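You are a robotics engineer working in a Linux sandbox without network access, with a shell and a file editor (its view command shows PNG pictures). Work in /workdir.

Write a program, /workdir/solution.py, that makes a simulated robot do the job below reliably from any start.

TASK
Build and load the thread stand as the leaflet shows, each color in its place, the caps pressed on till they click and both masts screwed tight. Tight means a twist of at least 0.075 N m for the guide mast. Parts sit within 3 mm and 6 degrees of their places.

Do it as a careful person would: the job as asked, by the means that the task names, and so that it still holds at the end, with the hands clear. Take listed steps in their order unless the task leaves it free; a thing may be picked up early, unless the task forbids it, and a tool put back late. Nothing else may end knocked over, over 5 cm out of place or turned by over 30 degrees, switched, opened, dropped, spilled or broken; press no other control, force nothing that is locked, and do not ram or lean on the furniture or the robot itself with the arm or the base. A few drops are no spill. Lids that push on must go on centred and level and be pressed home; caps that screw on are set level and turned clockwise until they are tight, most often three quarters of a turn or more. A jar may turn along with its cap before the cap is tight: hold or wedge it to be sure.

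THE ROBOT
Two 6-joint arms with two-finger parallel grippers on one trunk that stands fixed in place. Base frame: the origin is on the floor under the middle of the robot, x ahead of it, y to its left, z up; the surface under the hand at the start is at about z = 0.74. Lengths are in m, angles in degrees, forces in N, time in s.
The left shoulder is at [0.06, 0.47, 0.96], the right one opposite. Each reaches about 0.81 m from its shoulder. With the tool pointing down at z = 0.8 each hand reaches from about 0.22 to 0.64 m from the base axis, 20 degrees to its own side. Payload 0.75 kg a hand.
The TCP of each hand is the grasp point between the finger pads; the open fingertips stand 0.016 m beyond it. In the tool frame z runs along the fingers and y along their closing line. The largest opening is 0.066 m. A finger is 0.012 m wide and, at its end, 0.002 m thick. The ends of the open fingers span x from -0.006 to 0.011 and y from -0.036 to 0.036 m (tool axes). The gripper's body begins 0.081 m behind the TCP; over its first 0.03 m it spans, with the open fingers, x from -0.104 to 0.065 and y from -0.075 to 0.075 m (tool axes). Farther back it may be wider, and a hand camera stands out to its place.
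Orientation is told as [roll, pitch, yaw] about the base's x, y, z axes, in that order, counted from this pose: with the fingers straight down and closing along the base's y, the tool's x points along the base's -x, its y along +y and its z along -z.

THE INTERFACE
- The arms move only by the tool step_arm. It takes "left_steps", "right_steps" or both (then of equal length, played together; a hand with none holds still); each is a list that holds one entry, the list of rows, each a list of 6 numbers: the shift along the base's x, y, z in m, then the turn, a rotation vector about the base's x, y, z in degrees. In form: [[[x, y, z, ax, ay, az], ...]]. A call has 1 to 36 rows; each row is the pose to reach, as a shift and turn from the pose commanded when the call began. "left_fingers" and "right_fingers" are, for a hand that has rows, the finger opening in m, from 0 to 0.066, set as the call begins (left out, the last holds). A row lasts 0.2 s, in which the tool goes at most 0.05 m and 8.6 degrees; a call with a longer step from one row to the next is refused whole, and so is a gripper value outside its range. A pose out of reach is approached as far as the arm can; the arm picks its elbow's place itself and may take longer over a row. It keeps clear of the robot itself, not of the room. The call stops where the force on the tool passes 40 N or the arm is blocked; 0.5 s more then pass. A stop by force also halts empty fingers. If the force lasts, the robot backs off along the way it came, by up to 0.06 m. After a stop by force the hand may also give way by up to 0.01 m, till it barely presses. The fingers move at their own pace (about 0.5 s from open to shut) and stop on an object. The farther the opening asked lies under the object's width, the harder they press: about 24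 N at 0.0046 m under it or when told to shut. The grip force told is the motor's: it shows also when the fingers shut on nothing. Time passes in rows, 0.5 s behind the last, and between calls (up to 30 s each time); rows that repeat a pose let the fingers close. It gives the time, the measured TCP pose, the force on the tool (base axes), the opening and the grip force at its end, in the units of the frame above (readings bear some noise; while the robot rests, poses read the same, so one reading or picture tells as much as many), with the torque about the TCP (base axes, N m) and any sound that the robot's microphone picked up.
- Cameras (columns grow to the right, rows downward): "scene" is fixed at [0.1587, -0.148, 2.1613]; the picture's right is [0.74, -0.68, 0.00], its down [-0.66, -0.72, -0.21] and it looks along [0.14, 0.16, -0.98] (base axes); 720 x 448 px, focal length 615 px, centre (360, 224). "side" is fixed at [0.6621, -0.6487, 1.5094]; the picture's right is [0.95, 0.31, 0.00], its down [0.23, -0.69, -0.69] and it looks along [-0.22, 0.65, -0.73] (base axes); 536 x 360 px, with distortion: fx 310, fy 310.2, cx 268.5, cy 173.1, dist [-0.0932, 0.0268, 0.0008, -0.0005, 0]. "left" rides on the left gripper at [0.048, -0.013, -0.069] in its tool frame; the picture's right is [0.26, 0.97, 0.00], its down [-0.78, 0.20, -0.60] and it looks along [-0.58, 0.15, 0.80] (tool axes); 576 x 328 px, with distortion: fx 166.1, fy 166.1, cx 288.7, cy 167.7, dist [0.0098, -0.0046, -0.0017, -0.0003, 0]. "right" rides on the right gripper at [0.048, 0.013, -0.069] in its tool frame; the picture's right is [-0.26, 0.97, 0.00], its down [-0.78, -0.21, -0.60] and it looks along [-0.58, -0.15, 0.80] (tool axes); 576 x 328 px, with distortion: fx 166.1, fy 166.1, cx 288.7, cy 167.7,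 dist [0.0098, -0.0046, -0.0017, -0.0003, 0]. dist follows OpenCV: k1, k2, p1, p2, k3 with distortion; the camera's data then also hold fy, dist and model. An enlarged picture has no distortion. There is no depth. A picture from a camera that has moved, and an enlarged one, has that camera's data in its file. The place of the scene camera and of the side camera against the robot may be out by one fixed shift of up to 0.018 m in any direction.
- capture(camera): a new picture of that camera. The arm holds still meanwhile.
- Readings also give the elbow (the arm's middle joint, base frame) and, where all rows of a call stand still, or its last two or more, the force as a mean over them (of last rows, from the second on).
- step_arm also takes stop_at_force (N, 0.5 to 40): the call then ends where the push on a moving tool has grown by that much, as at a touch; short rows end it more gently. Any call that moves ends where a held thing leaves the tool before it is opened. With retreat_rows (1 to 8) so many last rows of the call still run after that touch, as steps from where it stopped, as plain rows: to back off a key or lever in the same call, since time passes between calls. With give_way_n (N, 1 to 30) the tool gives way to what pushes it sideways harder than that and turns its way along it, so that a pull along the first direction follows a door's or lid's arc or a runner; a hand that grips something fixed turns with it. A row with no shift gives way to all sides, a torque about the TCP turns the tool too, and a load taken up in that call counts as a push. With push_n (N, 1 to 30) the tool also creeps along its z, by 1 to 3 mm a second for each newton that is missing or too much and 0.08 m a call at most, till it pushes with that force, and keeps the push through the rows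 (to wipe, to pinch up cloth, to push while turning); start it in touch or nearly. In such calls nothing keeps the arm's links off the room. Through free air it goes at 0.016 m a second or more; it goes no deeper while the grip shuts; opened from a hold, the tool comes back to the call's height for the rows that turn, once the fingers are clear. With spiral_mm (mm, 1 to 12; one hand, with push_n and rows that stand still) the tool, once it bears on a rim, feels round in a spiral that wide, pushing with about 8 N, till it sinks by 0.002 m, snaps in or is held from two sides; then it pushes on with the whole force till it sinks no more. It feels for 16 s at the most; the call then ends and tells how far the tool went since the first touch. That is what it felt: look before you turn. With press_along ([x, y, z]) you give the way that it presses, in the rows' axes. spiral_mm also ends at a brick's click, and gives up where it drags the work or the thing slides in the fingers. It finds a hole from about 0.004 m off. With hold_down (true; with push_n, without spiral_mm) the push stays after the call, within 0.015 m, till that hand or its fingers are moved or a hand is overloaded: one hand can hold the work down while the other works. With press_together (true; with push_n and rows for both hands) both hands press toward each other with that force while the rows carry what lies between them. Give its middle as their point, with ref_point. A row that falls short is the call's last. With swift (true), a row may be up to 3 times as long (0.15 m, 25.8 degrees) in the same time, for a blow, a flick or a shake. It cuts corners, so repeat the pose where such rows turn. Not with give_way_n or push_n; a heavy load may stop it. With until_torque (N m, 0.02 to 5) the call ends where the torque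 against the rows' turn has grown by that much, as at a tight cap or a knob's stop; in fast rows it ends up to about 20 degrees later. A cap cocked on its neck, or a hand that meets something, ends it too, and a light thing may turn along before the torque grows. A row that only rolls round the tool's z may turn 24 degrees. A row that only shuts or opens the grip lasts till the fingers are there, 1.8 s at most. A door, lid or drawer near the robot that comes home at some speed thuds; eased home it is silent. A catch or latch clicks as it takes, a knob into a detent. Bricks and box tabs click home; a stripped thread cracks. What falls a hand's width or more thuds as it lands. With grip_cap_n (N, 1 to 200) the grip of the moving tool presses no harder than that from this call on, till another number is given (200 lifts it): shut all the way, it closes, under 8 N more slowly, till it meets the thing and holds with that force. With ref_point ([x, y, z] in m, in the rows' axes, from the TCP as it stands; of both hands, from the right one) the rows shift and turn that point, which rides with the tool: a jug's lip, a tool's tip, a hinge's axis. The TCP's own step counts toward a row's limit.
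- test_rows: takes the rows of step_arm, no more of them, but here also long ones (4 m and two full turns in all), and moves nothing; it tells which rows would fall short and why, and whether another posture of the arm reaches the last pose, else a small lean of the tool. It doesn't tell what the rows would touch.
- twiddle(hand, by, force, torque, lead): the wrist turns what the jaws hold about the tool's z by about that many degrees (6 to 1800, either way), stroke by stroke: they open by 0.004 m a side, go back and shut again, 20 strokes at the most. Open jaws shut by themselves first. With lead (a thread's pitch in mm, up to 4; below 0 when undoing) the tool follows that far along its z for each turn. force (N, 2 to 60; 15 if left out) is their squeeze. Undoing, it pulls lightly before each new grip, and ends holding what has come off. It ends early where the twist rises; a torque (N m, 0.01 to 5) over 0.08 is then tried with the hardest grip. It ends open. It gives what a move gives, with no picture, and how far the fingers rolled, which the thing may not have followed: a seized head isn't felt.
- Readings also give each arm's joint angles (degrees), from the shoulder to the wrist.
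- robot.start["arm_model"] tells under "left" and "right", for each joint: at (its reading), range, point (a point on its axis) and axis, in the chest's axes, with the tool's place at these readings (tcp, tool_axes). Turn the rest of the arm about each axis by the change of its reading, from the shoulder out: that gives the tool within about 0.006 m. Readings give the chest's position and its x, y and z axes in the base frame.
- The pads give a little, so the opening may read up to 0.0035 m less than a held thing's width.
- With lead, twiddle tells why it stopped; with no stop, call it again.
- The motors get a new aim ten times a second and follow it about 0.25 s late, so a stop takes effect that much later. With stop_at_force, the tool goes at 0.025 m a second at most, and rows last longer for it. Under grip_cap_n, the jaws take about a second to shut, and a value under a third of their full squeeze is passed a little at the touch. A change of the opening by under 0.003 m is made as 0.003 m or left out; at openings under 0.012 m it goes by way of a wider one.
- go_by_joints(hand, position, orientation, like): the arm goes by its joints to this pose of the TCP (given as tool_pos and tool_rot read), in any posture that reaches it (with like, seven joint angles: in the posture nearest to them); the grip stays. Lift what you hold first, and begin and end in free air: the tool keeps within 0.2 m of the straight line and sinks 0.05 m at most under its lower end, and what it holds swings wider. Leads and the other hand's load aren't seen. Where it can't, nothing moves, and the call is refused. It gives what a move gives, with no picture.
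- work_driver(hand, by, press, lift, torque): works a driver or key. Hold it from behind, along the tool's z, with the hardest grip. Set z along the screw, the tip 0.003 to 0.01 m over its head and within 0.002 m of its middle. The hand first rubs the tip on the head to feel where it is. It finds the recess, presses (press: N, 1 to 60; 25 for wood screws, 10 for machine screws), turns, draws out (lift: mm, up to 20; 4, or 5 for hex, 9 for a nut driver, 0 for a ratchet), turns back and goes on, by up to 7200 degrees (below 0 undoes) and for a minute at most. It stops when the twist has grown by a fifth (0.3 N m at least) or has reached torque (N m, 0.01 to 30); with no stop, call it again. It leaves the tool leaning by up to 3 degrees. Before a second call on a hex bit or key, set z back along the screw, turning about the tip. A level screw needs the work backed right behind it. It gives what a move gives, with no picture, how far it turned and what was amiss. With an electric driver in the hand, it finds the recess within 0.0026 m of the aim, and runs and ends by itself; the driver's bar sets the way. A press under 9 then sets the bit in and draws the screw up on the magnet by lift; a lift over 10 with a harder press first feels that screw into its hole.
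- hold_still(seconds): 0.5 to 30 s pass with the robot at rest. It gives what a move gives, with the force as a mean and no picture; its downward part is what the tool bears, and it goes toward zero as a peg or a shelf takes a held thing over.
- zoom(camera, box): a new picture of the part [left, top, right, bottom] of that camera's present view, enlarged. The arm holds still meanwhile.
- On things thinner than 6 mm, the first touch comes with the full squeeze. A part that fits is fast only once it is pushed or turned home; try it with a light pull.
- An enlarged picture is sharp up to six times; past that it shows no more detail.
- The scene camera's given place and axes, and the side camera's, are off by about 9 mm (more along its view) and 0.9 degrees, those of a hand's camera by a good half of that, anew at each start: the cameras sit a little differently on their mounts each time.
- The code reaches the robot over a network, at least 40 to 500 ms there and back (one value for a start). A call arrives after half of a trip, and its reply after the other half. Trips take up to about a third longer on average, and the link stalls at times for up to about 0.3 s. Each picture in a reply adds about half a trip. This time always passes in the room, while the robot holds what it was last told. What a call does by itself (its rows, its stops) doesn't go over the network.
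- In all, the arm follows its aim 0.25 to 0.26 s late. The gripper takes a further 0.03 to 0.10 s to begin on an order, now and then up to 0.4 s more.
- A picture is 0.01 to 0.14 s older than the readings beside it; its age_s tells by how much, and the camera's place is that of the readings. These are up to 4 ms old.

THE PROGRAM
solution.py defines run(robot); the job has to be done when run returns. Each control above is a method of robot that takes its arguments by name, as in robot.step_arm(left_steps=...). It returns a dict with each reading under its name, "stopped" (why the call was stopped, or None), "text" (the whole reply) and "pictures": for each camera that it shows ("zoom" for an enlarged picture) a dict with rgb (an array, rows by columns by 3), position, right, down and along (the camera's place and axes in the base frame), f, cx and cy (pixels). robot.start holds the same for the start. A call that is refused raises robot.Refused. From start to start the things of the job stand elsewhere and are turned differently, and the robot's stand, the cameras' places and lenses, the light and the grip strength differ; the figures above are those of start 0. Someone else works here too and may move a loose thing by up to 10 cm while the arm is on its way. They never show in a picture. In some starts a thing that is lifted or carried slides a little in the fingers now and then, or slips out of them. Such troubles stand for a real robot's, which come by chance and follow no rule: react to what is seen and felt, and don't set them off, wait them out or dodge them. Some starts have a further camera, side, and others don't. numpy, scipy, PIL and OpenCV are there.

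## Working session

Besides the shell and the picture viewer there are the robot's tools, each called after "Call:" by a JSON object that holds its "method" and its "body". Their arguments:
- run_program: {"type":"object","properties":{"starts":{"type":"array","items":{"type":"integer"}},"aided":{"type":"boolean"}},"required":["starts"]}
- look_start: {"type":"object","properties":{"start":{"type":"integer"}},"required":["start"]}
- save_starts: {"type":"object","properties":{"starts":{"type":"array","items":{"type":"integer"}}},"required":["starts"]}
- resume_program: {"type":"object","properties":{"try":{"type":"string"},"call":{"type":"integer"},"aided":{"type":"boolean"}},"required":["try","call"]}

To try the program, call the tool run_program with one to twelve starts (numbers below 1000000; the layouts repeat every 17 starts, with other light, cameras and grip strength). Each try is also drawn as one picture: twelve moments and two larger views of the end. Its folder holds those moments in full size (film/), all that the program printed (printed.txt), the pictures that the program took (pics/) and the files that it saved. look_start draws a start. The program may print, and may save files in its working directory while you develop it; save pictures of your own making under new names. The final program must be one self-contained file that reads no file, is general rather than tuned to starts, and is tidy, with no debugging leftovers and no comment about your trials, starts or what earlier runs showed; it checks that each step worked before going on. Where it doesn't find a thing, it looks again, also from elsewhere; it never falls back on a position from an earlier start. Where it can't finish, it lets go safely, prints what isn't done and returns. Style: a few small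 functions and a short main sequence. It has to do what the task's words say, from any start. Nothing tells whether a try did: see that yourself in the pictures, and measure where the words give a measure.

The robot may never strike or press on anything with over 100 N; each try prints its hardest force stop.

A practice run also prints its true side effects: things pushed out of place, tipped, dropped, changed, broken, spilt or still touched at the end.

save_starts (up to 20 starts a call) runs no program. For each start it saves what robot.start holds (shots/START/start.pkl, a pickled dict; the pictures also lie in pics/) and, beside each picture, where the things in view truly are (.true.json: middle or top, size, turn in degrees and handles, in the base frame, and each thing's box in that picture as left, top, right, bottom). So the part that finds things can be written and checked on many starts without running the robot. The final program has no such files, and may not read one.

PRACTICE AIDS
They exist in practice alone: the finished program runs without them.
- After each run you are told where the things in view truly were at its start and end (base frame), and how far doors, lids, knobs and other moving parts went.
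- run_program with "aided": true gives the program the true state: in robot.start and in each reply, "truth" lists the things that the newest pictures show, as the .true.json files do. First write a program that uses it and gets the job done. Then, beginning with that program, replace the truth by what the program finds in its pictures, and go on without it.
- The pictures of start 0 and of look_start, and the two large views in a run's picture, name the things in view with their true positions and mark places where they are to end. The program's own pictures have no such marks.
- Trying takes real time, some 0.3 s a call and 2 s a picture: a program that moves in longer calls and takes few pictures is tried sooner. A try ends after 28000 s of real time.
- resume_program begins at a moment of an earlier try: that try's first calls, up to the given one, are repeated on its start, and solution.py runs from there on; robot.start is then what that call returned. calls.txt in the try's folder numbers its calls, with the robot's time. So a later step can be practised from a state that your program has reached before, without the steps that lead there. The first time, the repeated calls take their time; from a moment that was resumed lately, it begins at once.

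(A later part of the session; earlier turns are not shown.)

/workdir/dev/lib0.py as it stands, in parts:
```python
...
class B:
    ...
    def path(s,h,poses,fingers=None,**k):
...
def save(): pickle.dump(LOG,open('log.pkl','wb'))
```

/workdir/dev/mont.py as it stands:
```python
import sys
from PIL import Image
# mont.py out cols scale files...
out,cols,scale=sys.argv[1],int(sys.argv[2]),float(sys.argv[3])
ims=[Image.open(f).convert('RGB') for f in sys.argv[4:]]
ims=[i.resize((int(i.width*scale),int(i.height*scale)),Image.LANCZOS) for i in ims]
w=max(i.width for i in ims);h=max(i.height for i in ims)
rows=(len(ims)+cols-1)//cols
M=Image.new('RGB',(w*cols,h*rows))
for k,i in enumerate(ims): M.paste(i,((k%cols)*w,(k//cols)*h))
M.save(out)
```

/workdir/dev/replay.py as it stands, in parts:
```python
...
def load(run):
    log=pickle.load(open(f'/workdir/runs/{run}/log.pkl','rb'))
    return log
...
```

```bash
cd /workdir; P=runs/060_start208/pics; python dev/mont.py /tmp/m.png 4 0.5 $P/626_zoom.png $P/635_zoom.png $P/640_zoom.png $P/646_zoom.png $P/652_zoom.png $P/671_zoom.png $P/696_zoom.png $P/721_zoom.png $P/734_zoom.png $P/744_zoom.png $P/753_zoom.png $P/754_zoom.png $P/757_zoom.png $P/760_zoom.png $P/764_zoom.png $P/768_zoom.png; sed -n '1600,2012p' solution.py
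```

```text
def grasp(rig, hand, thing):
    """Shuts the fingers on the thing, which squares it between them."""
    world = rig.world
    rig.fingers(hand, 0)
    if not holds(rig, hand, thing):
        rig.fingers(hand, opening_for(world, thing))
        raise Failed(f'the fingers missed the {thing}')
    thing.home = world.own(thing), thing.carrier
    world.hand_over(thing, hand)
    tool, free = world.tool(hand), 2 if thing.kind in ROUND else 1
    if world.is_lying(thing):
        world.loosen(thing, swung(world, thing, 3 * DEG, 1 * MM))
    squaring = np.array([0.5 * MM, 4 * MM, 0.5 * MM, 8 * DEG, 0.7 * DEG, 8 * DEG])
    world.loosen(thing, world.doubt(thing, squaring, put(tool, PAD), tool))
    point = put(inv(world.own(thing)), PAD) * (np.arange(3) >= free)
    world.insist(lambda x: np.r_[put(world.own(thing, x), point)[1], world.own(thing, x)[1, free:3]], [thing],
                 [0.3 * MM] + [1 * DEG] * (3 - free))


def take(rig, thing, hold):
    """Comes down on the thing, looking as it goes, and grips it."""
    world, hand = rig.world, hold.hand
    relative = inv(world.pose(thing)) @ hold.tools[0]
    above = points_of(world, thing)[:, 2].max() + 25 * MM - hold.tools[0][2, 3]
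    reach(rig, hand, hold.tools[0], max(HOVER, above), opening_for(world, thing))
    for height in (15 * MM, 0):
        if look(rig, hand, [thing])[0] is False:
            raise Failed(f'the {thing} is not where it was')
        glide(rig, hand, raised(world.pose(thing) @ relative, height))
    grasp(rig, hand, thing)
    thing.fitting = hold.fitting


def offset(world, thing, site):
    """Where the thing is against its seat."""
    return world.pose(thing)[:3, 3] - site.pose(world)[:3, 3]


def gap(world, thing, site):
    """How high the thing is over its seat; the guide, at its higher end."""
    return offset(world, thing, site)[2] + (thing.kind == 'guide') * abs(world.pose(thing)[2, 1]) * MAST_STUDS[0][1] * MM


def is_engaged(world, thing, site):
    return thing.carrier is site.host and norm(offset(world, thing, site)[:2]) < 3 * MM


def sits(world, thing, site):
    return is_engaged(world, thing, site) and gap(world, thing, site) < 3 * MM


def sight(rig, hand, thing, site, swing=0):
    """Looks at the whole base, then closely at the thing, its site and what is there; tells if all is as expected."""
    world, host = rig.world, site.host
    if not host:
        return look(rig, hand, [thing], swing=swing)[0] is not False
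    base = host.carrier or host
    if thing.kind == 'guide':
        looks = [look(rig, camera, [base, *world.all('mast'), thing], swing=swing) for camera in (hand, 'scene')]
        return any(found[0] and found[-1] for found in looks)
    stack = [host] + [t for t in world.things if t.carrier is host and t.done] if host.carrier else []
    around = site.pose(world, site.depth)[:3, 3] + 30 * MM * np.r_[np.eye(3)[:2], -np.eye(3)]
    whole = look(rig, hand, [base])
    close = np.vstack([points_of(world, thing), around])
    *below, found = whole + look(rig, hand, [base, *stack, thing], close, still=base, swing=swing)
    return found is not False and (any(below) or False not in below)


def press(rig, hand, thing, centred, pushes, done):
    """Presses the held thing straight down, push after push, till done().

    A push is a force and a shift from the tool pose centred. Each joint is bent as far as that force would bend it,
    and what drifts all the same is taken back.
    """
    world, bias, held = rig.world, 0, rig.world.own(thing)[:3, 3]
    for force, *shift in takewhile(lambda _: not done(), pushes):
        q = world.joints(hand, frame([*shift, world.pose(thing)[2, 3] - put(centred, held)[2]]) @ centred, world.q[hand])
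        slopes = jacobian(lambda q: put(forward(hand, q), held), q)[1]
        bias += 0.6 * (q - world.q[hand])
        rig.drive(hand, [q + bias - force * slopes[2] / STIFFNESS], touching=True, pace=0.2)


def lower(rig, thing, hold, site):
    """Carries the thing to its site and lets it down into it; anew, and then a little aside, if it stands on the rim."""
    world, hand = rig.world, hold.hand
    turned = frame(R=(inv(site.pose(world)) @ hold.tools[-1] @ world.own(thing))[:3, :3])
    aim = lambda height, aside=np.zeros(3): frame(aside) @ site.pose(world, height) @ turned @ inv(world.own(thing))
    reach(rig, hand, aim(site.depth), HOVER - 5 * MM)
    if not sight(rig, hand, thing, site) and site.host:
        raise Failed(f'the {thing} or its place is not where it was')
    inside = lambda: gap(world, thing, site) < (max(site.depth - 4 * MM, site.short + 2 * MM) if site.host else 8 * MM)
    stroke = (12 if thing.kind == 'guide' else 8) * MM
    for aside in np.outer([0, 0, 1.5, -1.5, 3, -3], about(2, yaw_of(aim(0)))[:, 0] * MM):
        for height in (10 * MM, 7 * MM, 4 * MM):
            glide(rig, hand, aim(site.depth + height, aside))
            sight(rig, hand, thing, site)
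            if norm((offset(world, thing, site) - aside)[:2]) < (1.5 * MM if site.host else 5 * MM):
                break
        glide(rig, hand, aim(max(site.depth - stroke, site.short - 2 * MM), aside), touching=True, pace=0.2)
        stuck = not inside()
        if stuck:
            press(rig, hand, thing, aim(site.depth, aside), WIGGLE, inside)
            world.loosen(thing, swung(world, thing, 3 * DEG))
        sight(rig, hand, thing, site, swing=15 * stuck)
        if inside():
            break
        glide(rig, hand, aim(site.depth + 20 * MM))
    else:
        raise Failed(f'the {thing} does not go in')
    if gap(world, thing, site) > site.short + 1.5 * MM:
        glide(rig, hand, aim(site.short - 2 * MM, aside), touching=True, pace=0.2)


def let_go(rig, hand, thing, site):
    """Opens the fingers, draws back and sees that the thing sits in its site."""
    world = rig.world
    world.hand_over(thing, site.host)
    rig.fingers(hand, np.clip(world.width[hand] + 12 * MM, opening_for(world, thing), OPEN))
    if site.host:
        world.reset(thing, frame(np.r_[site.xy, 0] * MM + site.seat * UP, about(2, yaw_of(thing.pose))), site.host)
    elif site.is_tipped():
        world.reset(thing, site.settled(world))
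        world.loosen(thing, world.doubt(thing, spread(10, 0, 0)))
    else:
        thing.pose = raised(thing.pose, -offset(world, thing, site)[2])
    play = spread(0.3, 0.4, 1 if 'pin' in thing.kind else 0.4) if site.host else spread(1.5, 1, 1)
    world.loosen(thing, world.doubt(thing, play))
    rise(rig, hand, 30 * MM)
    seen = sight(rig, hand, thing, site)
    if not seen or (site.host and not sits(world, thing, site)):
        raise Failed(f'the {thing} does not sit in its place')


# ---------------------------------------------------------------- pressing and screwing

TIGHT, TURNS, SWING = 0.1, 6, 70 * DEG


def swing_round(rig, hand, mast, goal, **options):
    """Swings the tool round the mast toward this heading from the arm's bearing; gives the angle that it managed."""
    world, things = rig.world, obstacles(rig.world, mast)
    axis, start, path = frame(world.pose(mast)[:3, 3]), world.tool(hand), [world.q[hand]]
    room = lambda q: min(1, joint_room(q) / (4 * DEG),
                         clearance(arm_points(world, hand, q, world.hand_shape(hand).points), things) / (8 * MM))
    angle = (bearing(hand, axis[:3, 3]) + goal - yaw_of(start) + np.pi) % (2 * np.pi) - np.pi
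    steps = 1 + int(abs(angle) / (7.5 * DEG))
    for share in np.arange(1, steps + 1) / steps:
        q = world.joints(hand, axis @ frame(R=about(2, share * angle)) @ inv(axis) @ start, path[-1])
        if room(q) < room(path[-1]) or abs(q - path[-1]).max() > 25 * DEG:
            break
        path.append(q)
    rig.drive(hand, path, **options)
    return abs(angle) * (len(path) - 1) / steps


def regrip(rig, hand, mast, site, tilt, heading, shut=True):
    """Lets go of the mast, swings to the heading, centres the fingers on it and shuts them."""
    world, (height, _, opening) = rig.world, GRIPS['mast']
    rig.fingers(hand, opening * MM)
    swing_round(rig, hand, mast, heading)
    world.loosen(mast, world.doubt(mast, spread(0.1, 0.5, 0.3)))
    world.loosen(site.host, world.doubt(site.host, spread(1.5, 0, 0, 0.5), world.pose(mast)[:3, 3]))
    if not look(rig, hand, [mast, site.host], points_of(world, mast), 25 * MM, still=site.host)[0]:
        raise Failed('the mast is not on its stud')
    glide(rig, hand, frame(site.pose(world)[:3, 3]) @ grip_pose([0, 0, height], leaning(yaw_of(world.tool(hand)), tilt)))
    if shut:
        rig.fingers(hand, 0)
        if not holds(rig, hand, mast):
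            raise Failed('the fingers missed the mast')


def twists(rig, hand, mast, site, tilt, shut):
    """The twists that the wrist feels on a short way clockwise round the mast."""
    regrip(rig, hand, mast, site, tilt, 20 * DEG, shut)
    for heading in np.arange(13, -16, -7) * DEG:
        swing_round(rig, hand, mast, heading, touching=shut)
        yield rig.reading[hand + '_torque'][2]


def screw(rig, hand, mast, site):
    """Turns the mast down its thread, and on till the fingers slip on it at a twist that is felt to be enough."""
    world = rig.world
    world.hand_over(mast, site.host)
    tilt = np.arccos(-world.tool(hand)[2, 2])
    turned = swing_round(rig, hand, mast, -SWING, touching=True)
    for _ in range(40):
        regrip(rig, hand, mast, site, tilt, SWING)
        turned += swing_round(rig, hand, mast, -SWING, touching=True)
        if turned > TURNS * 2 * np.pi:
            gripping, free = [list(twists(rig, hand, mast, site, tilt, shut)) for shut in (True, False)]
            if max(gripping) - np.mean(free) > TIGHT:
                return
    raise Failed('the mast does not get tight')


def click_on(rig, hand, cap, site):
    """Presses the cap harder and harder till it clicks."""
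    world = rig.world
    centred = frame(-offset(world, cap, site) * [1, 1, 0]) @ world.tool(hand)
    press(rig, hand, cap, centred, [(force, 0, 0) for force in np.arange(4, 32, 1.5)],
          lambda: 'snap' in rig.sounds or norm(rig.reading[hand + '_ft_force']) > 36)
    rig.drive(hand, [world.q[hand]])
    world.hand_over(cap, site.host)
    if 'snap' not in rig.sounds:
        raise Failed('the cap does not click')


# ---------------------------------------------------------------- the job

def fell_into_place(rig, thing, site):
    """Whether a dropped thing went into its site, or back to where it came from; if not, it is lost."""
    world, last = rig.world, rig.world.pose(thing)
    for pose, carrier in ((inv(world.pose(site.host)) @ site.pose(world), site.host), thing.home):
        if carrier and norm((world.pose(carrier) @ pose - last)[:2, 3]) < 0.08:
            world.reset(thing, pose, carrier)
            world.loosen(thing, world.doubt(thing, spread(0.5, 3, 1.5)))
            if visit(rig, thing):
                return True
    world.reset(thing, last)
    world.lose(thing)
    return False


def here(world, thing):
    return Site(None, world.pose(thing)[:2, 3] / MM, 0, 0)


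def set_down(rig, thing):
    """Puts a held thing down at the nearest free stop."""
    planner, near = Planner(rig.world, thing), here(rig.world, thing)
    for stop in chain(planner.stops(near, False), planner.stops(near, True)):
        for hold in planner.putting(planner.starts(), stop):
            lower(rig, thing, hold, stop)
            return let_go(rig, hold.hand, thing, stop)


def recover(rig, thing, site):
    """Finds out where things are, and opens the empty hands. What can't be made out in a hand is put down first."""
    world, opening = rig.world, GRIPS[thing.kind][2] * MM
    if thing.carrier in SIDE and rig.fingers(thing.carrier, 0) > 3 * MM:
        world.loosen(thing, 9 * slips(world, thing))
        if look(rig, thing.carrier, [thing], swing=60)[0] is False:
            set_down(rig, thing)
    elif thing.carrier in SIDE and fell_into_place(rig, thing, site):
        return
    for hand in SIDE:
        if thing.carrier != hand and world.width[hand] < opening - 3 * MM:
            rig.fingers(hand, opening)
    survey(rig)
    locate(rig, thing.carrier if thing.carrier in world.all('block') else world.all('base')[0])
    if thing.carrier not in SIDE:
        locate(rig, thing)
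    if thing.colour and not thing.carrier:
        tell_colours(rig, thing.kind)
    if not Planner(world, thing).starts():
        make_room(rig, thing)


def advance(rig, thing, site, fasten):
    """Takes the thing up, or puts it in its site or at a stop on the way there. Tells whether it is done."""
    world = rig.world
    if site.host and sits(world, thing, site) and not fasten:
        return True
    engaged = fasten and is_engaged(world, thing, site)
    hold, goal = Planner(world, thing).next_leg(site, engaged)
    if thing.carrier in SIDE:
        lower(rig, thing, hold, goal)
    else:
        take(rig, thing, hold)
        if not engaged:
            rise(rig, hold.hand, 35 * MM)
            look(rig, hold.hand, [thing])
            return False
    if fasten and goal is site:
        fasten(rig, hold.hand, thing, site)
    let_go(rig, hold.hand, thing, goal)
    return goal is site


def bring(rig, thing, site, fasten=None):
    """Gets the thing into its site, and tries again in another way after a mishap."""
    rig.sounds, mishaps, lately = '', 0, False
    for _ in range(20):
        try:
            if lately:
                recover(rig, thing, site)
            lately = False
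            if advance(rig, thing, site, fasten):
                return
        except Failed as trouble:
            thing.failures += [rig.world.tool(hand) for hand in SIDE]
            mishaps, lately = mishaps + 1, True
            if mishaps > 6:
                raise
            print(f'Trying again, as {trouble}.')
    raise Failed(f'the {thing} does not get to its place')


def lay_aside(rig, planner, ends, near):
    """Brings the planner's thing to a stop near a site, from which one of the holds ends can take it on."""
    world, thing = rig.world, planner.thing
    stops = planner.stops(near, world.is_lying(thing))
    legs = list(planner.detours(Planner(world, thing).starts(), ends, stops, np.inf))
    if legs:
        bring(rig, thing, min(legs, key=lambda leg: leg[0])[2])


def make_room(rig, thing):
    """Lays aside the nearest loose part, if that may be what keeps the hands from the thing."""
    world, pose = rig.world, rig.world.pose(thing)
    gaps = {t: thing.shape.distance(put(inv(pose), points_of(world, t))).min() for t in world.things
            if t.kind in GRIPS and not t.carrier and t is not thing}
    if gaps and min(gaps.values()) < 0.08:
        other, radius = min(gaps, key=gaps.get), thing.shape.radius / MM + 50
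        room = Shape(Lathe([(radius, -30), (radius, 60)])), frame(put(pose, thing.shape.middle))
        ends = grips(other.kind, world.is_lying(other))
        lay_aside(rig, Planner(world, other, [room]), ends, here(world, other))


def clear_way(rig, guide, site):
    """Lays the guide down elsewhere if the masts would bar the way to it."""
    world, every = rig.world, grips('guide', False)
    masts = [(Shape(Lathe([(15, 0), (15, 180)])), Site(site.host, xy, 0, BASE_TOP).pose(world)) for xy in MAST_STUDS]
    later = Planner(world, guide, masts)
    if not later.easiest(every, world.pose(guide)):
        lay_aside(rig, later, later.ends(site), site)


def prepare(rig):
    """Finds all things, learns the arms' errors and tells the colours."""
    world = rig.world
    for kind, sought in SOUGHT.items():
        for colour in HUES.get(kind, [None] * sought.count):
            world.add(kind, frame([0.5, 0, -9])).colour = colour
    survey(rig)
    search(rig, world.all('base')[0])
    for hand in ('right', 'left'):
        calibrate(rig, hand)
    for thing in world.things:
        if thing.kind in ('base', 'block', 'mast') or (world.is_lost(thing) and thing.kind != 'leaflet'):
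            locate(rig, thing)
    world.add('rests', world.pose(world.all('guide')[0]))
    for kind, holes in BLOCK_HOLES.items():
        for xy in holes:
            pin = world.add(kind, frame(np.r_[xy, 6] * MM), world.all('block')[0])
            world.loosen(pin, world.doubt(pin, spread(1, 0.5, 2)))
    for kind in HUES:
        tell_colours(rig, kind)


def fill(rig, kind, sites, colours=None, fasten=None):
    """Brings a thing of the kind to each site, beginning with the site that is farthest from where they lie."""
    world, placed = rig.world, {}
    if colours:
        tell_colours(rig, kind)
    middle = np.mean([world.pose(t)[:2, 3] for t in world.all(kind)], 0)
    for i in np.argsort([-norm(site.pose(world)[:2, 3] - middle) for site in sites]):
        choice = [t for t in world.all(kind) if not t.done and (not colours or t.colour == colours[i])]
        placed[i] = min(choice, key=lambda t: norm(offset(world, t, sites[i])))
        bring(rig, placed[i], sites[i], fasten)
        placed[i].done = True
    return [placed[i] for i in range(len(sites))]


def build(rig):
    base = rig.world.all('base')[0]
    pins = fill(rig, 'cone pin', [Site(base, xy, BASE_TOP, PIN_FOOT) for xy in CONE_HOLES])
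    fill(rig, 'seat', [Site(pin, (0, 0), 90, BASE_TOP - PIN_FOOT) for pin in pins])
    fill(rig, 'cone', [Site(pin, (0, 0), 90, 17.5) for pin in pins], ('red', 'yellow', 'blue'))
    pins = fill(rig, 'spool pin', [Site(base, xy, BASE_TOP, PIN_FOOT) for xy in SPOOL_HOLES])
    fill(rig, 'reel', [Site(pin, (0, 0), 76, BASE_TOP - PIN_FOOT) for pin in pins], ('green', 'pink'))
    fill(rig, 'cap', [Site(pin, (0, 0), 76, 65, 3) for pin in pins], fasten=click_on)
    fill(rig, 'bobbin', [Site(base, BOBBIN_STUD, 39.5, BASE_TOP, 8)])
    top = Site(base, (35, 0), 196, 182)
    clear_way(rig, rig.world.all('guide')[0], top)
    fill(rig, 'mast', [Site(base, xy, 35, BASE_TOP, 5) for xy in MAST_STUDS], fasten=screw)
    fill(rig, 'guide', [top])


def inspect(rig):
    """Sees from above that the uppermost parts are all still in their places."""
    world = rig.world
    for hand in SIDE:
        park(rig, hand)
    things = [t for t in world.things if t.kind in ('base', 'cone', 'cap', 'bobbin', 'guide')]
    gone = [t for t, found in zip(things, look(rig, 'scene', things)) if found is False]
    for thing in gone:
        thing.done = False
    if gone:
        raise Failed('not all has stayed in its place')


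def withdraw(rig):
    """Empties the hands and draws them back."""
    for thing in rig.world.things:
        if thing.carrier in SIDE:
            with suppress(Failed):
                set_down(rig, thing)
    for hand in SIDE:
        with suppress(Failed):
            park(rig, hand)


def run(robot):
    rig = Rig(robot)
    try:
        prepare(rig)
        build(rig)
        inspect(rig)
    except Failed as trouble:
        undone = [str(t) for t in rig.world.things if t.kind in GRIPS and not t.done]
        print(f'Giving up, as {trouble}. Not in place: {", ".join(undone)}.')
    withdraw(rig)
```

View /tmp/m.png

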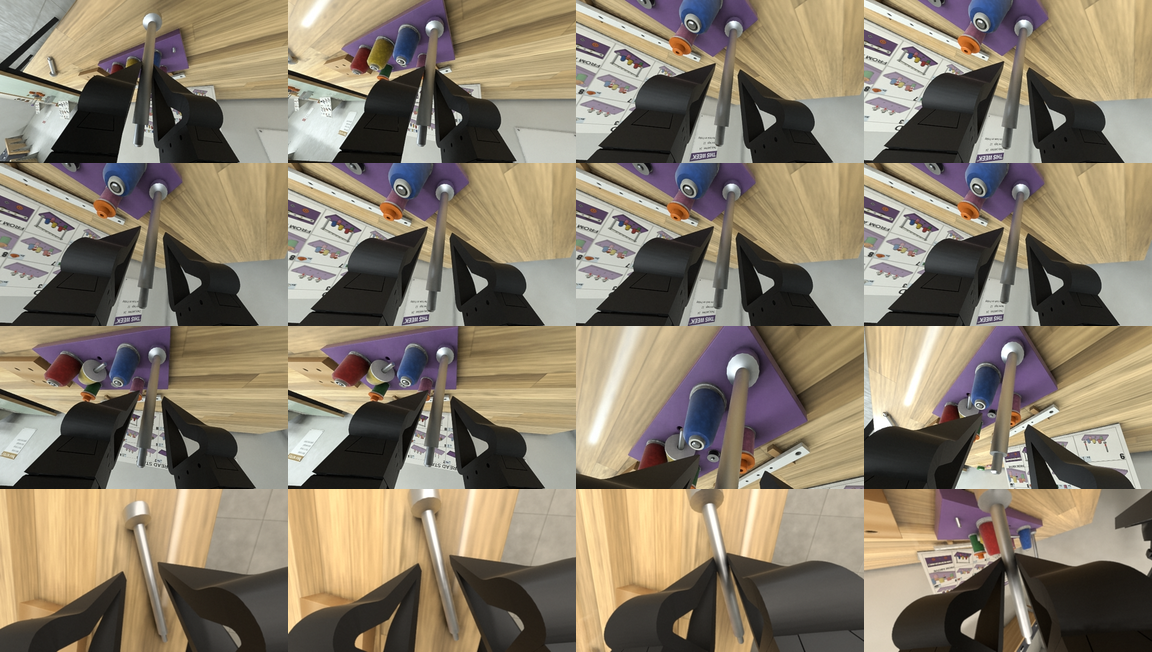

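```bash
cd /workdir; python - <<'E'
from PIL import Image, ImageDraw
P='runs/060_start208/pics/%d_zoom.png'
ns=[640,646,652,659,665,671,677,684,690,696,703,709,715,721,728,734]
ims=[]
for n in ns:
    i=Image.open(P%n).convert('RGB'); w,h=i.size
    c=i.crop((0,0,int(w*0.62),int(h*0.42))).resize((440,170)); ImageDraw.Draw(c).text((4,150),str(n),fill='red'); ims.append(c)
M=Image.new('RGB',(440*3,170*6))
for k,c in enumerate(ims): M.paste(c,((k%3)*440,(k//3)*170))
M.save('/tmp/m.png')
E
cat runs/060_start208/pics/640_zoom.json | head -40; sed -n 225,290p solution.py; sed -n 730,750p solution.py; sed -n 870,900p solution.py
```

```text
{"position": [0.3803, 0.0787, 0.9176], "right": [-0.65, 0.7528, -0.1037], "down": [0.3215, 0.396, 0.8601], "along": [0.6886, 0.5257, -0.4994], "f": 165.4, "cx": 299.5, "cy": 157.9, "age_s": 0.052}BASE_TOP, BLOCK_TOP, REST_TOP, PIN_FOOT = 21, 24, 12, 7.3
CONE_HOLES = [(35, 70), (35, 0), (35, -70)]
SPOOL_HOLES = [(-35, 70), (-35, -70)]
MAST_STUDS = [(35, 128), (35, -128)]
BOBBIN_STUD = (-35, 0)
BLOCK_HOLES = {'cone pin': [(25, 50), (25, 0), (25, -50)], 'spool pin': [(-25, 25), (-25, -25)]}

SHAPES = {
    'base': Shape(box(-69.8, 69.8, -149.8, 149.8, 1.8, BASE_TOP - 0.2),
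                  *[Lathe([], [(4.2, BASE_TOP, 1.2)], (x, y, 0)) for x, y in CONE_HOLES + SPOOL_HOLES],
                  *[Lathe([(3, 0), (3, 13), (2, 14)], at=(x, y, BASE_TOP)) for x, y in MAST_STUDS],
                  Lathe([(2.8, 0), (2.8, 16), (1.8, 17)], at=(*BOBBIN_STUD, BASE_TOP))),
    'block': Shape(box(-50, 50, -75, 75, 0, BLOCK_TOP),
                   *[Lathe([], [(5.6, BLOCK_TOP, 0)], (x, y, 0)) for holes in BLOCK_HOLES.values() for x, y in holes]),
    'cone pin': Shape(Lathe([(2.8, 0), (4, 1.2), (4, 88.8), (2.8, 90)])),
    'spool pin': Shape(Lathe([(2.8, 0), (4, 1.2), (4, 65), (3, 65), (3, 75), (2, 76)])),
    'seat': Shape(Lathe([(23, 0), (23, 4), (12.5, 4), (8.85, 32)], [(4.25, 32, 0)])),
    'cone': Shape(Lathe([(21.4, 0), (21.6, 3.8), (16.5, 59.6), (13, 65), (8.65, 65), (8.05, 70)], [(5.85, 70, 0)])),
    'reel': Shape(Lathe([(17, 0), (17, 3), (15.7, 3), (15.7, 47), (17, 47), (17, 50)], [(4.3, 50, 1)])),
    'cap': Shape(Lathe([(18, 0), (18, 3), (8.5, 3), (8.5, 15), (7.5, 16)], [(3.2, 16, 0)])),
    'bobbin': Shape(Lathe([(10.4, 0), (10.4, 0.8), (9.3, 0.8), (9.3, 10.9), (10.4, 10.9), (10.4, 11.7)], [(3.1, 11.7, 1)])),
    'mast': Shape(Lathe([(16, 0), (16, 13.4), (7, 18.8), (7, 160), (4, 160), (4, 173), (3, 174)], [(3.3, 0, -1)])),
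    'guide': Shape(box(-11, 11, -142, 142, 0, 8.6), *[Lathe([], [(4.4, 8.6, 0.5)], (0, y, 0)) for _, y in MAST_STUDS],
                   *[Lathe([], [(2.85, 8.6, 0)], (0, y, 0)) for y in (-70, -35, 0, 35, 70)]),
    'rests': Shape(*[box(-30, 30, y - 7, y + 7, -REST_TOP, 0) for y in (95, -95)]),
    'leaflet': Shape(Wedge((0, 8, -215, 215, 0), (150, 158, -215, 215, 265))),
}
ROUND = ('cone pin', 'spool pin', 'seat', 'cone', 'reel', 'cap', 'bobbin', 'mast')
SHINY = ('cone pin', 'spool pin', 'mast')

OPEN = 0.066
PALM = [box(-22, 22, -75, 75, -101, -74), box(-42, 14, -27, 27, -150, -100), box(-30, 30, -40, 40, -215, -140),
        box(-160, -40, -26, 26, -138, -82), box(20, 65, -28, 28, -97, -68)]


def fingers(width, sides=(1, -1)):
    """The solids of the fingers at this opening, in the tool's frame."""
    half = width / MM / 2
    cuts = [(-22, 22, 7.5, 27, -76), (-29, 28, 7, 27, -53), (-23, 26, 5.5, 27, -38), (-2.5, 8.5, 0, 2, 16)]
    return [Wedge(*[(x0, x1, s * (half + y0), s * (half + y1), z) for x0, x1, y0, y1, z in pair])
            for s in sides for pair in zip(cuts, cuts[1:])]


def finger_edges(width):
    """The edges of the fingertips that the hand's own camera sees."""
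    lines = [((-0.9, 0, 16), (8.9, 0, 16)), ((-0.9, 0, 16), (-9.5, 2.4, -8)), ((8.9, 2.1, 16), (13, 10.9, -4))]
    return Wire([[(x, s * (width / MM / 2 + y - 0.12), z) for x, y, z in line] for line in lines for s in (1, -1)])


# ---------------------------------------------------------------- kinematics

SIDE = {'left': 1, 'right': -1}
OTHER = {'left': 'right', 'right': 'left'}
SHOULDER = {hand: np.array([0.06, 0.47 * side, 0.96]) for hand, side in SIDE.items()}
UPPER, FOREARM, WRIST = np.array([0.06, 0, 0.3]), 0.3, 0.1997
FLANGE = np.array([[0, 0, 1.0], [0, 1, 0], [-1, 0, 0]])
DOWN = np.diag([-1.0, 1, -1])
LIMITS = np.array([[-170, 170], [-95, 68.5], [28, 165], [-150, 150], [-98, 118], [-168, 168]]) * DEG

# An arm's errors: joint zeros, their passing changes, the shoulder's place, link lengths, the camera's seat.
ZEROS, DRIFT, STAND, LINKS, SEAT = slice(0, 6), slice(6, 12), slice(12, 18), slice(18, 20), slice(20, 26)
DRIFT_SPREAD = np.array([0.04, 0.05, 0.06, 0.15, 0.15, 0.15]) * DEG
ARM_SPREAD = np.r_[np.array([1, 1, 1.2, 3, 3, 3]) * DEG, DRIFT_SPREAD, [8 * MM] * 3, [0.3 * DEG] * 3,
                   [1.5 * MM] * 2, [5 * MM] * 3, [0.4 * DEG] * 3]
NO_ERRORS = np.zeros(len(ARM_SPREAD))

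    return (h @ np.linalg.solve(np.linalg.inv(S) + H, h) - np.linalg.slogdet(np.eye(6) + H @ S)[1]) / 2


@lru_cache(None)
def finger_shape(width):
    return Shape(*fingers(width))


@lru_cache(None)
def hand_shape(width):
    return Shape(*PALM, *fingers(width))


# ---------------------------------------------------------------- driving the robot

PLAY = np.array([0.17, 1.1, 0.4, 0.2, 0.25, 0.2]) * DEG   # friction holds a joint this far either side of its rest
STIFFNESS = np.array([43, 265, 227, 10, 60, 10])          # N m per radian
SAG = np.array([0, -1.2, -0.35, 0, -0.1, 0]) * DEG        # the mean of command minus reading


class Rig:


def parked(hand):
    return np.array([-90 * SIDE[hand], -35, 130, 0, 85, 0]) * DEG


def obstacles(world, skip=None, others=()):
    """Shape, middle and inverse pose of all that stands about, and of other shapes in their poses."""
    found = [(t.shape, world.pose(t)) for t in world.things if t.carrier not in SIDE and t is not skip]
    return [(shape, put(pose, shape.middle), inv(pose)) for shape, pose in [*found, *others, (PLATFORM, np.eye(4))]]


def arm_points(world, hand, q, body):
    """Points of the forearm and of the body that the tool carries."""
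    elbow, wrist, tool = links(hand, q, world.x[world.arm[hand]])
    axis = np.linspace(wrist, (wrist + elbow) / 2, 8)
    return np.vstack([put(tool, body), *(axis + 0.035 * way for way in np.r_[np.eye(3), -np.eye(3)])])


def clearance(points, things):
    """How far the points stay from the table and the things, up to 4 cm."""
    least, low, high = min(0.04, points[:, 2].min() - TABLE + 2 * MM), points.min(0), points.max(0)
    for shape, middle, back in things:
        if least > 0 and norm(middle - np.clip(middle, low, high)) < shape.radius + least:
            local = put(back, points)
            near = (abs(local - shape.middle) < shape.half + least).all(1)
            if near.any():
                least = min(least, shape.distance(local[near]).min())
    return least
```

View /tmp/m.png

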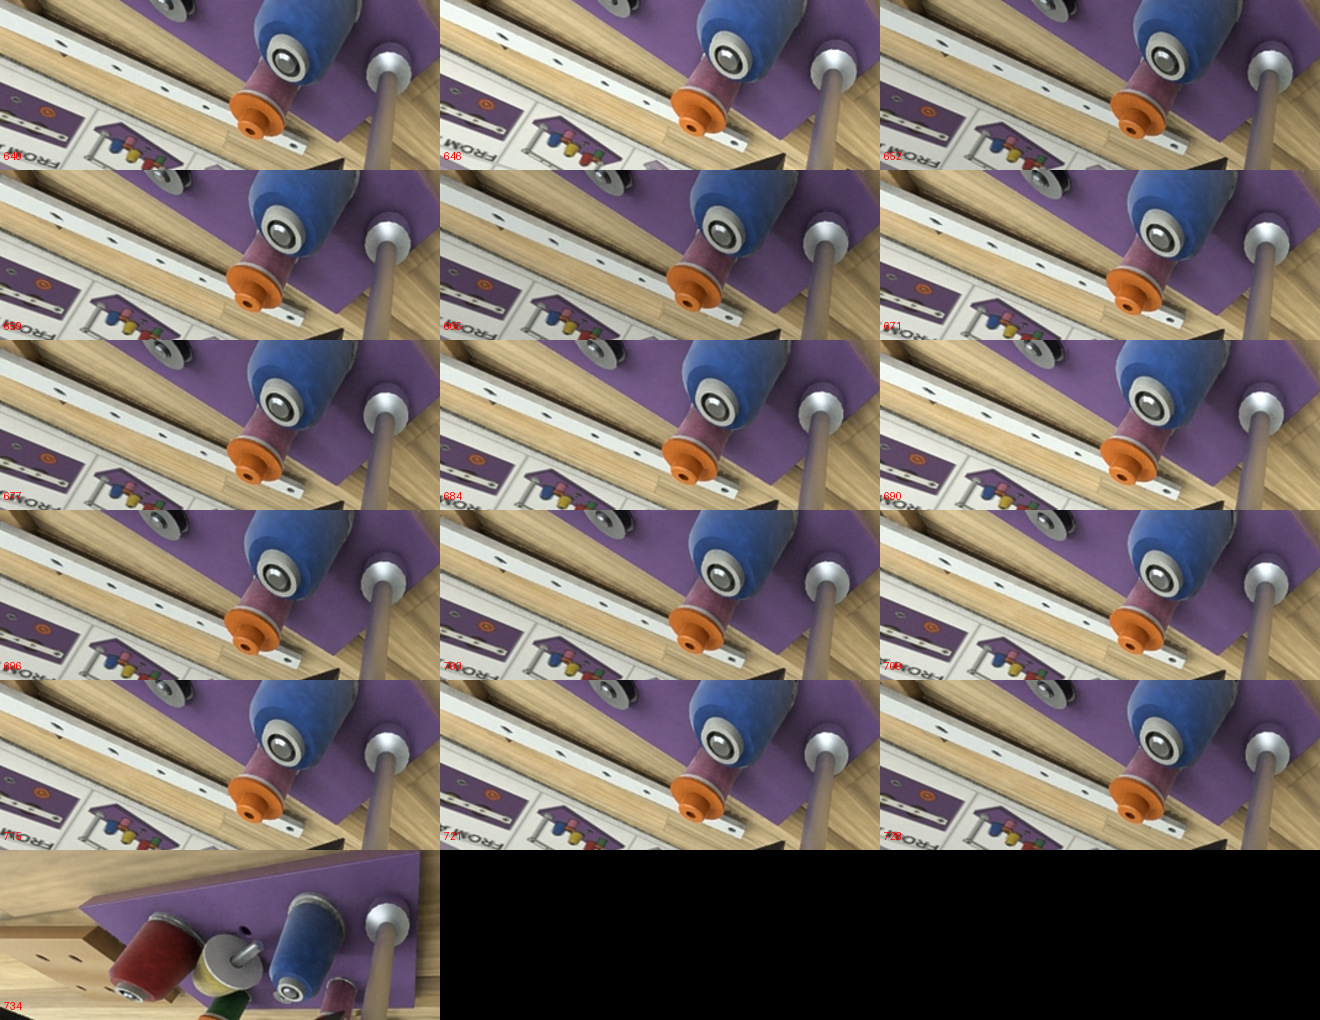

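```bash
cd /workdir; python - <<'E'
from PIL import Image, ImageDraw
import glob,os,json
P='runs/060_start208/pics/%d_zoom.png'
ns=[595,597,629,631,632,634,635,734,753]
ims=[]
for n in ns:
    i=Image.open(P%n).convert('RGB'); print(n,i.size,json.load(open((P%n).replace('.png','.json')))['position'])
    s=620/i.width; c=i.resize((620,int(i.height*s)),Image.LANCZOS); ImageDraw.Draw(c).text((4,4),str(n),fill='red'); ims.append(c)
h=max(c.height for c in ims)
M=Image.new('RGB',(620*3,h*3))
for k,c in enumerate(ims): M.paste(c,((k%3)*620,(k//3)*h))
M.save('/tmp/m.png')
print(sorted(os.path.basename(f) for f in glob.glob('runs/060_start208/film/*')))
E
```

```text
595 (576, 326) [0.474, -0.0741, 0.8582]
597 (576, 326) [0.5538, -0.3167, 0.8825]
629 (576, 326) [0.3785, 0.1591, 0.9673]
631 (576, 326) [0.3794, 0.1604, 0.9376]
632 (576, 326) [0.3794, 0.1605, 0.9374]
634 (576, 326) [0.3796, 0.1602, 0.92]
635 (576, 326) [0.3796, 0.1602, 0.92]
734 (576, 326) [0.3644, 0.144, 0.9181]
753 (576, 326) [0.3923, 0.1809, 0.9476]
['00_0s.png', '01_64s.png', '02_107s.png', '03_179s.png', '04_251s.png', '05_360s.png', '06_501s.png', '07_688s.png', '08_902s.png', '09_1114s.png', '10_1310s.png', '11_1507s.png']
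```

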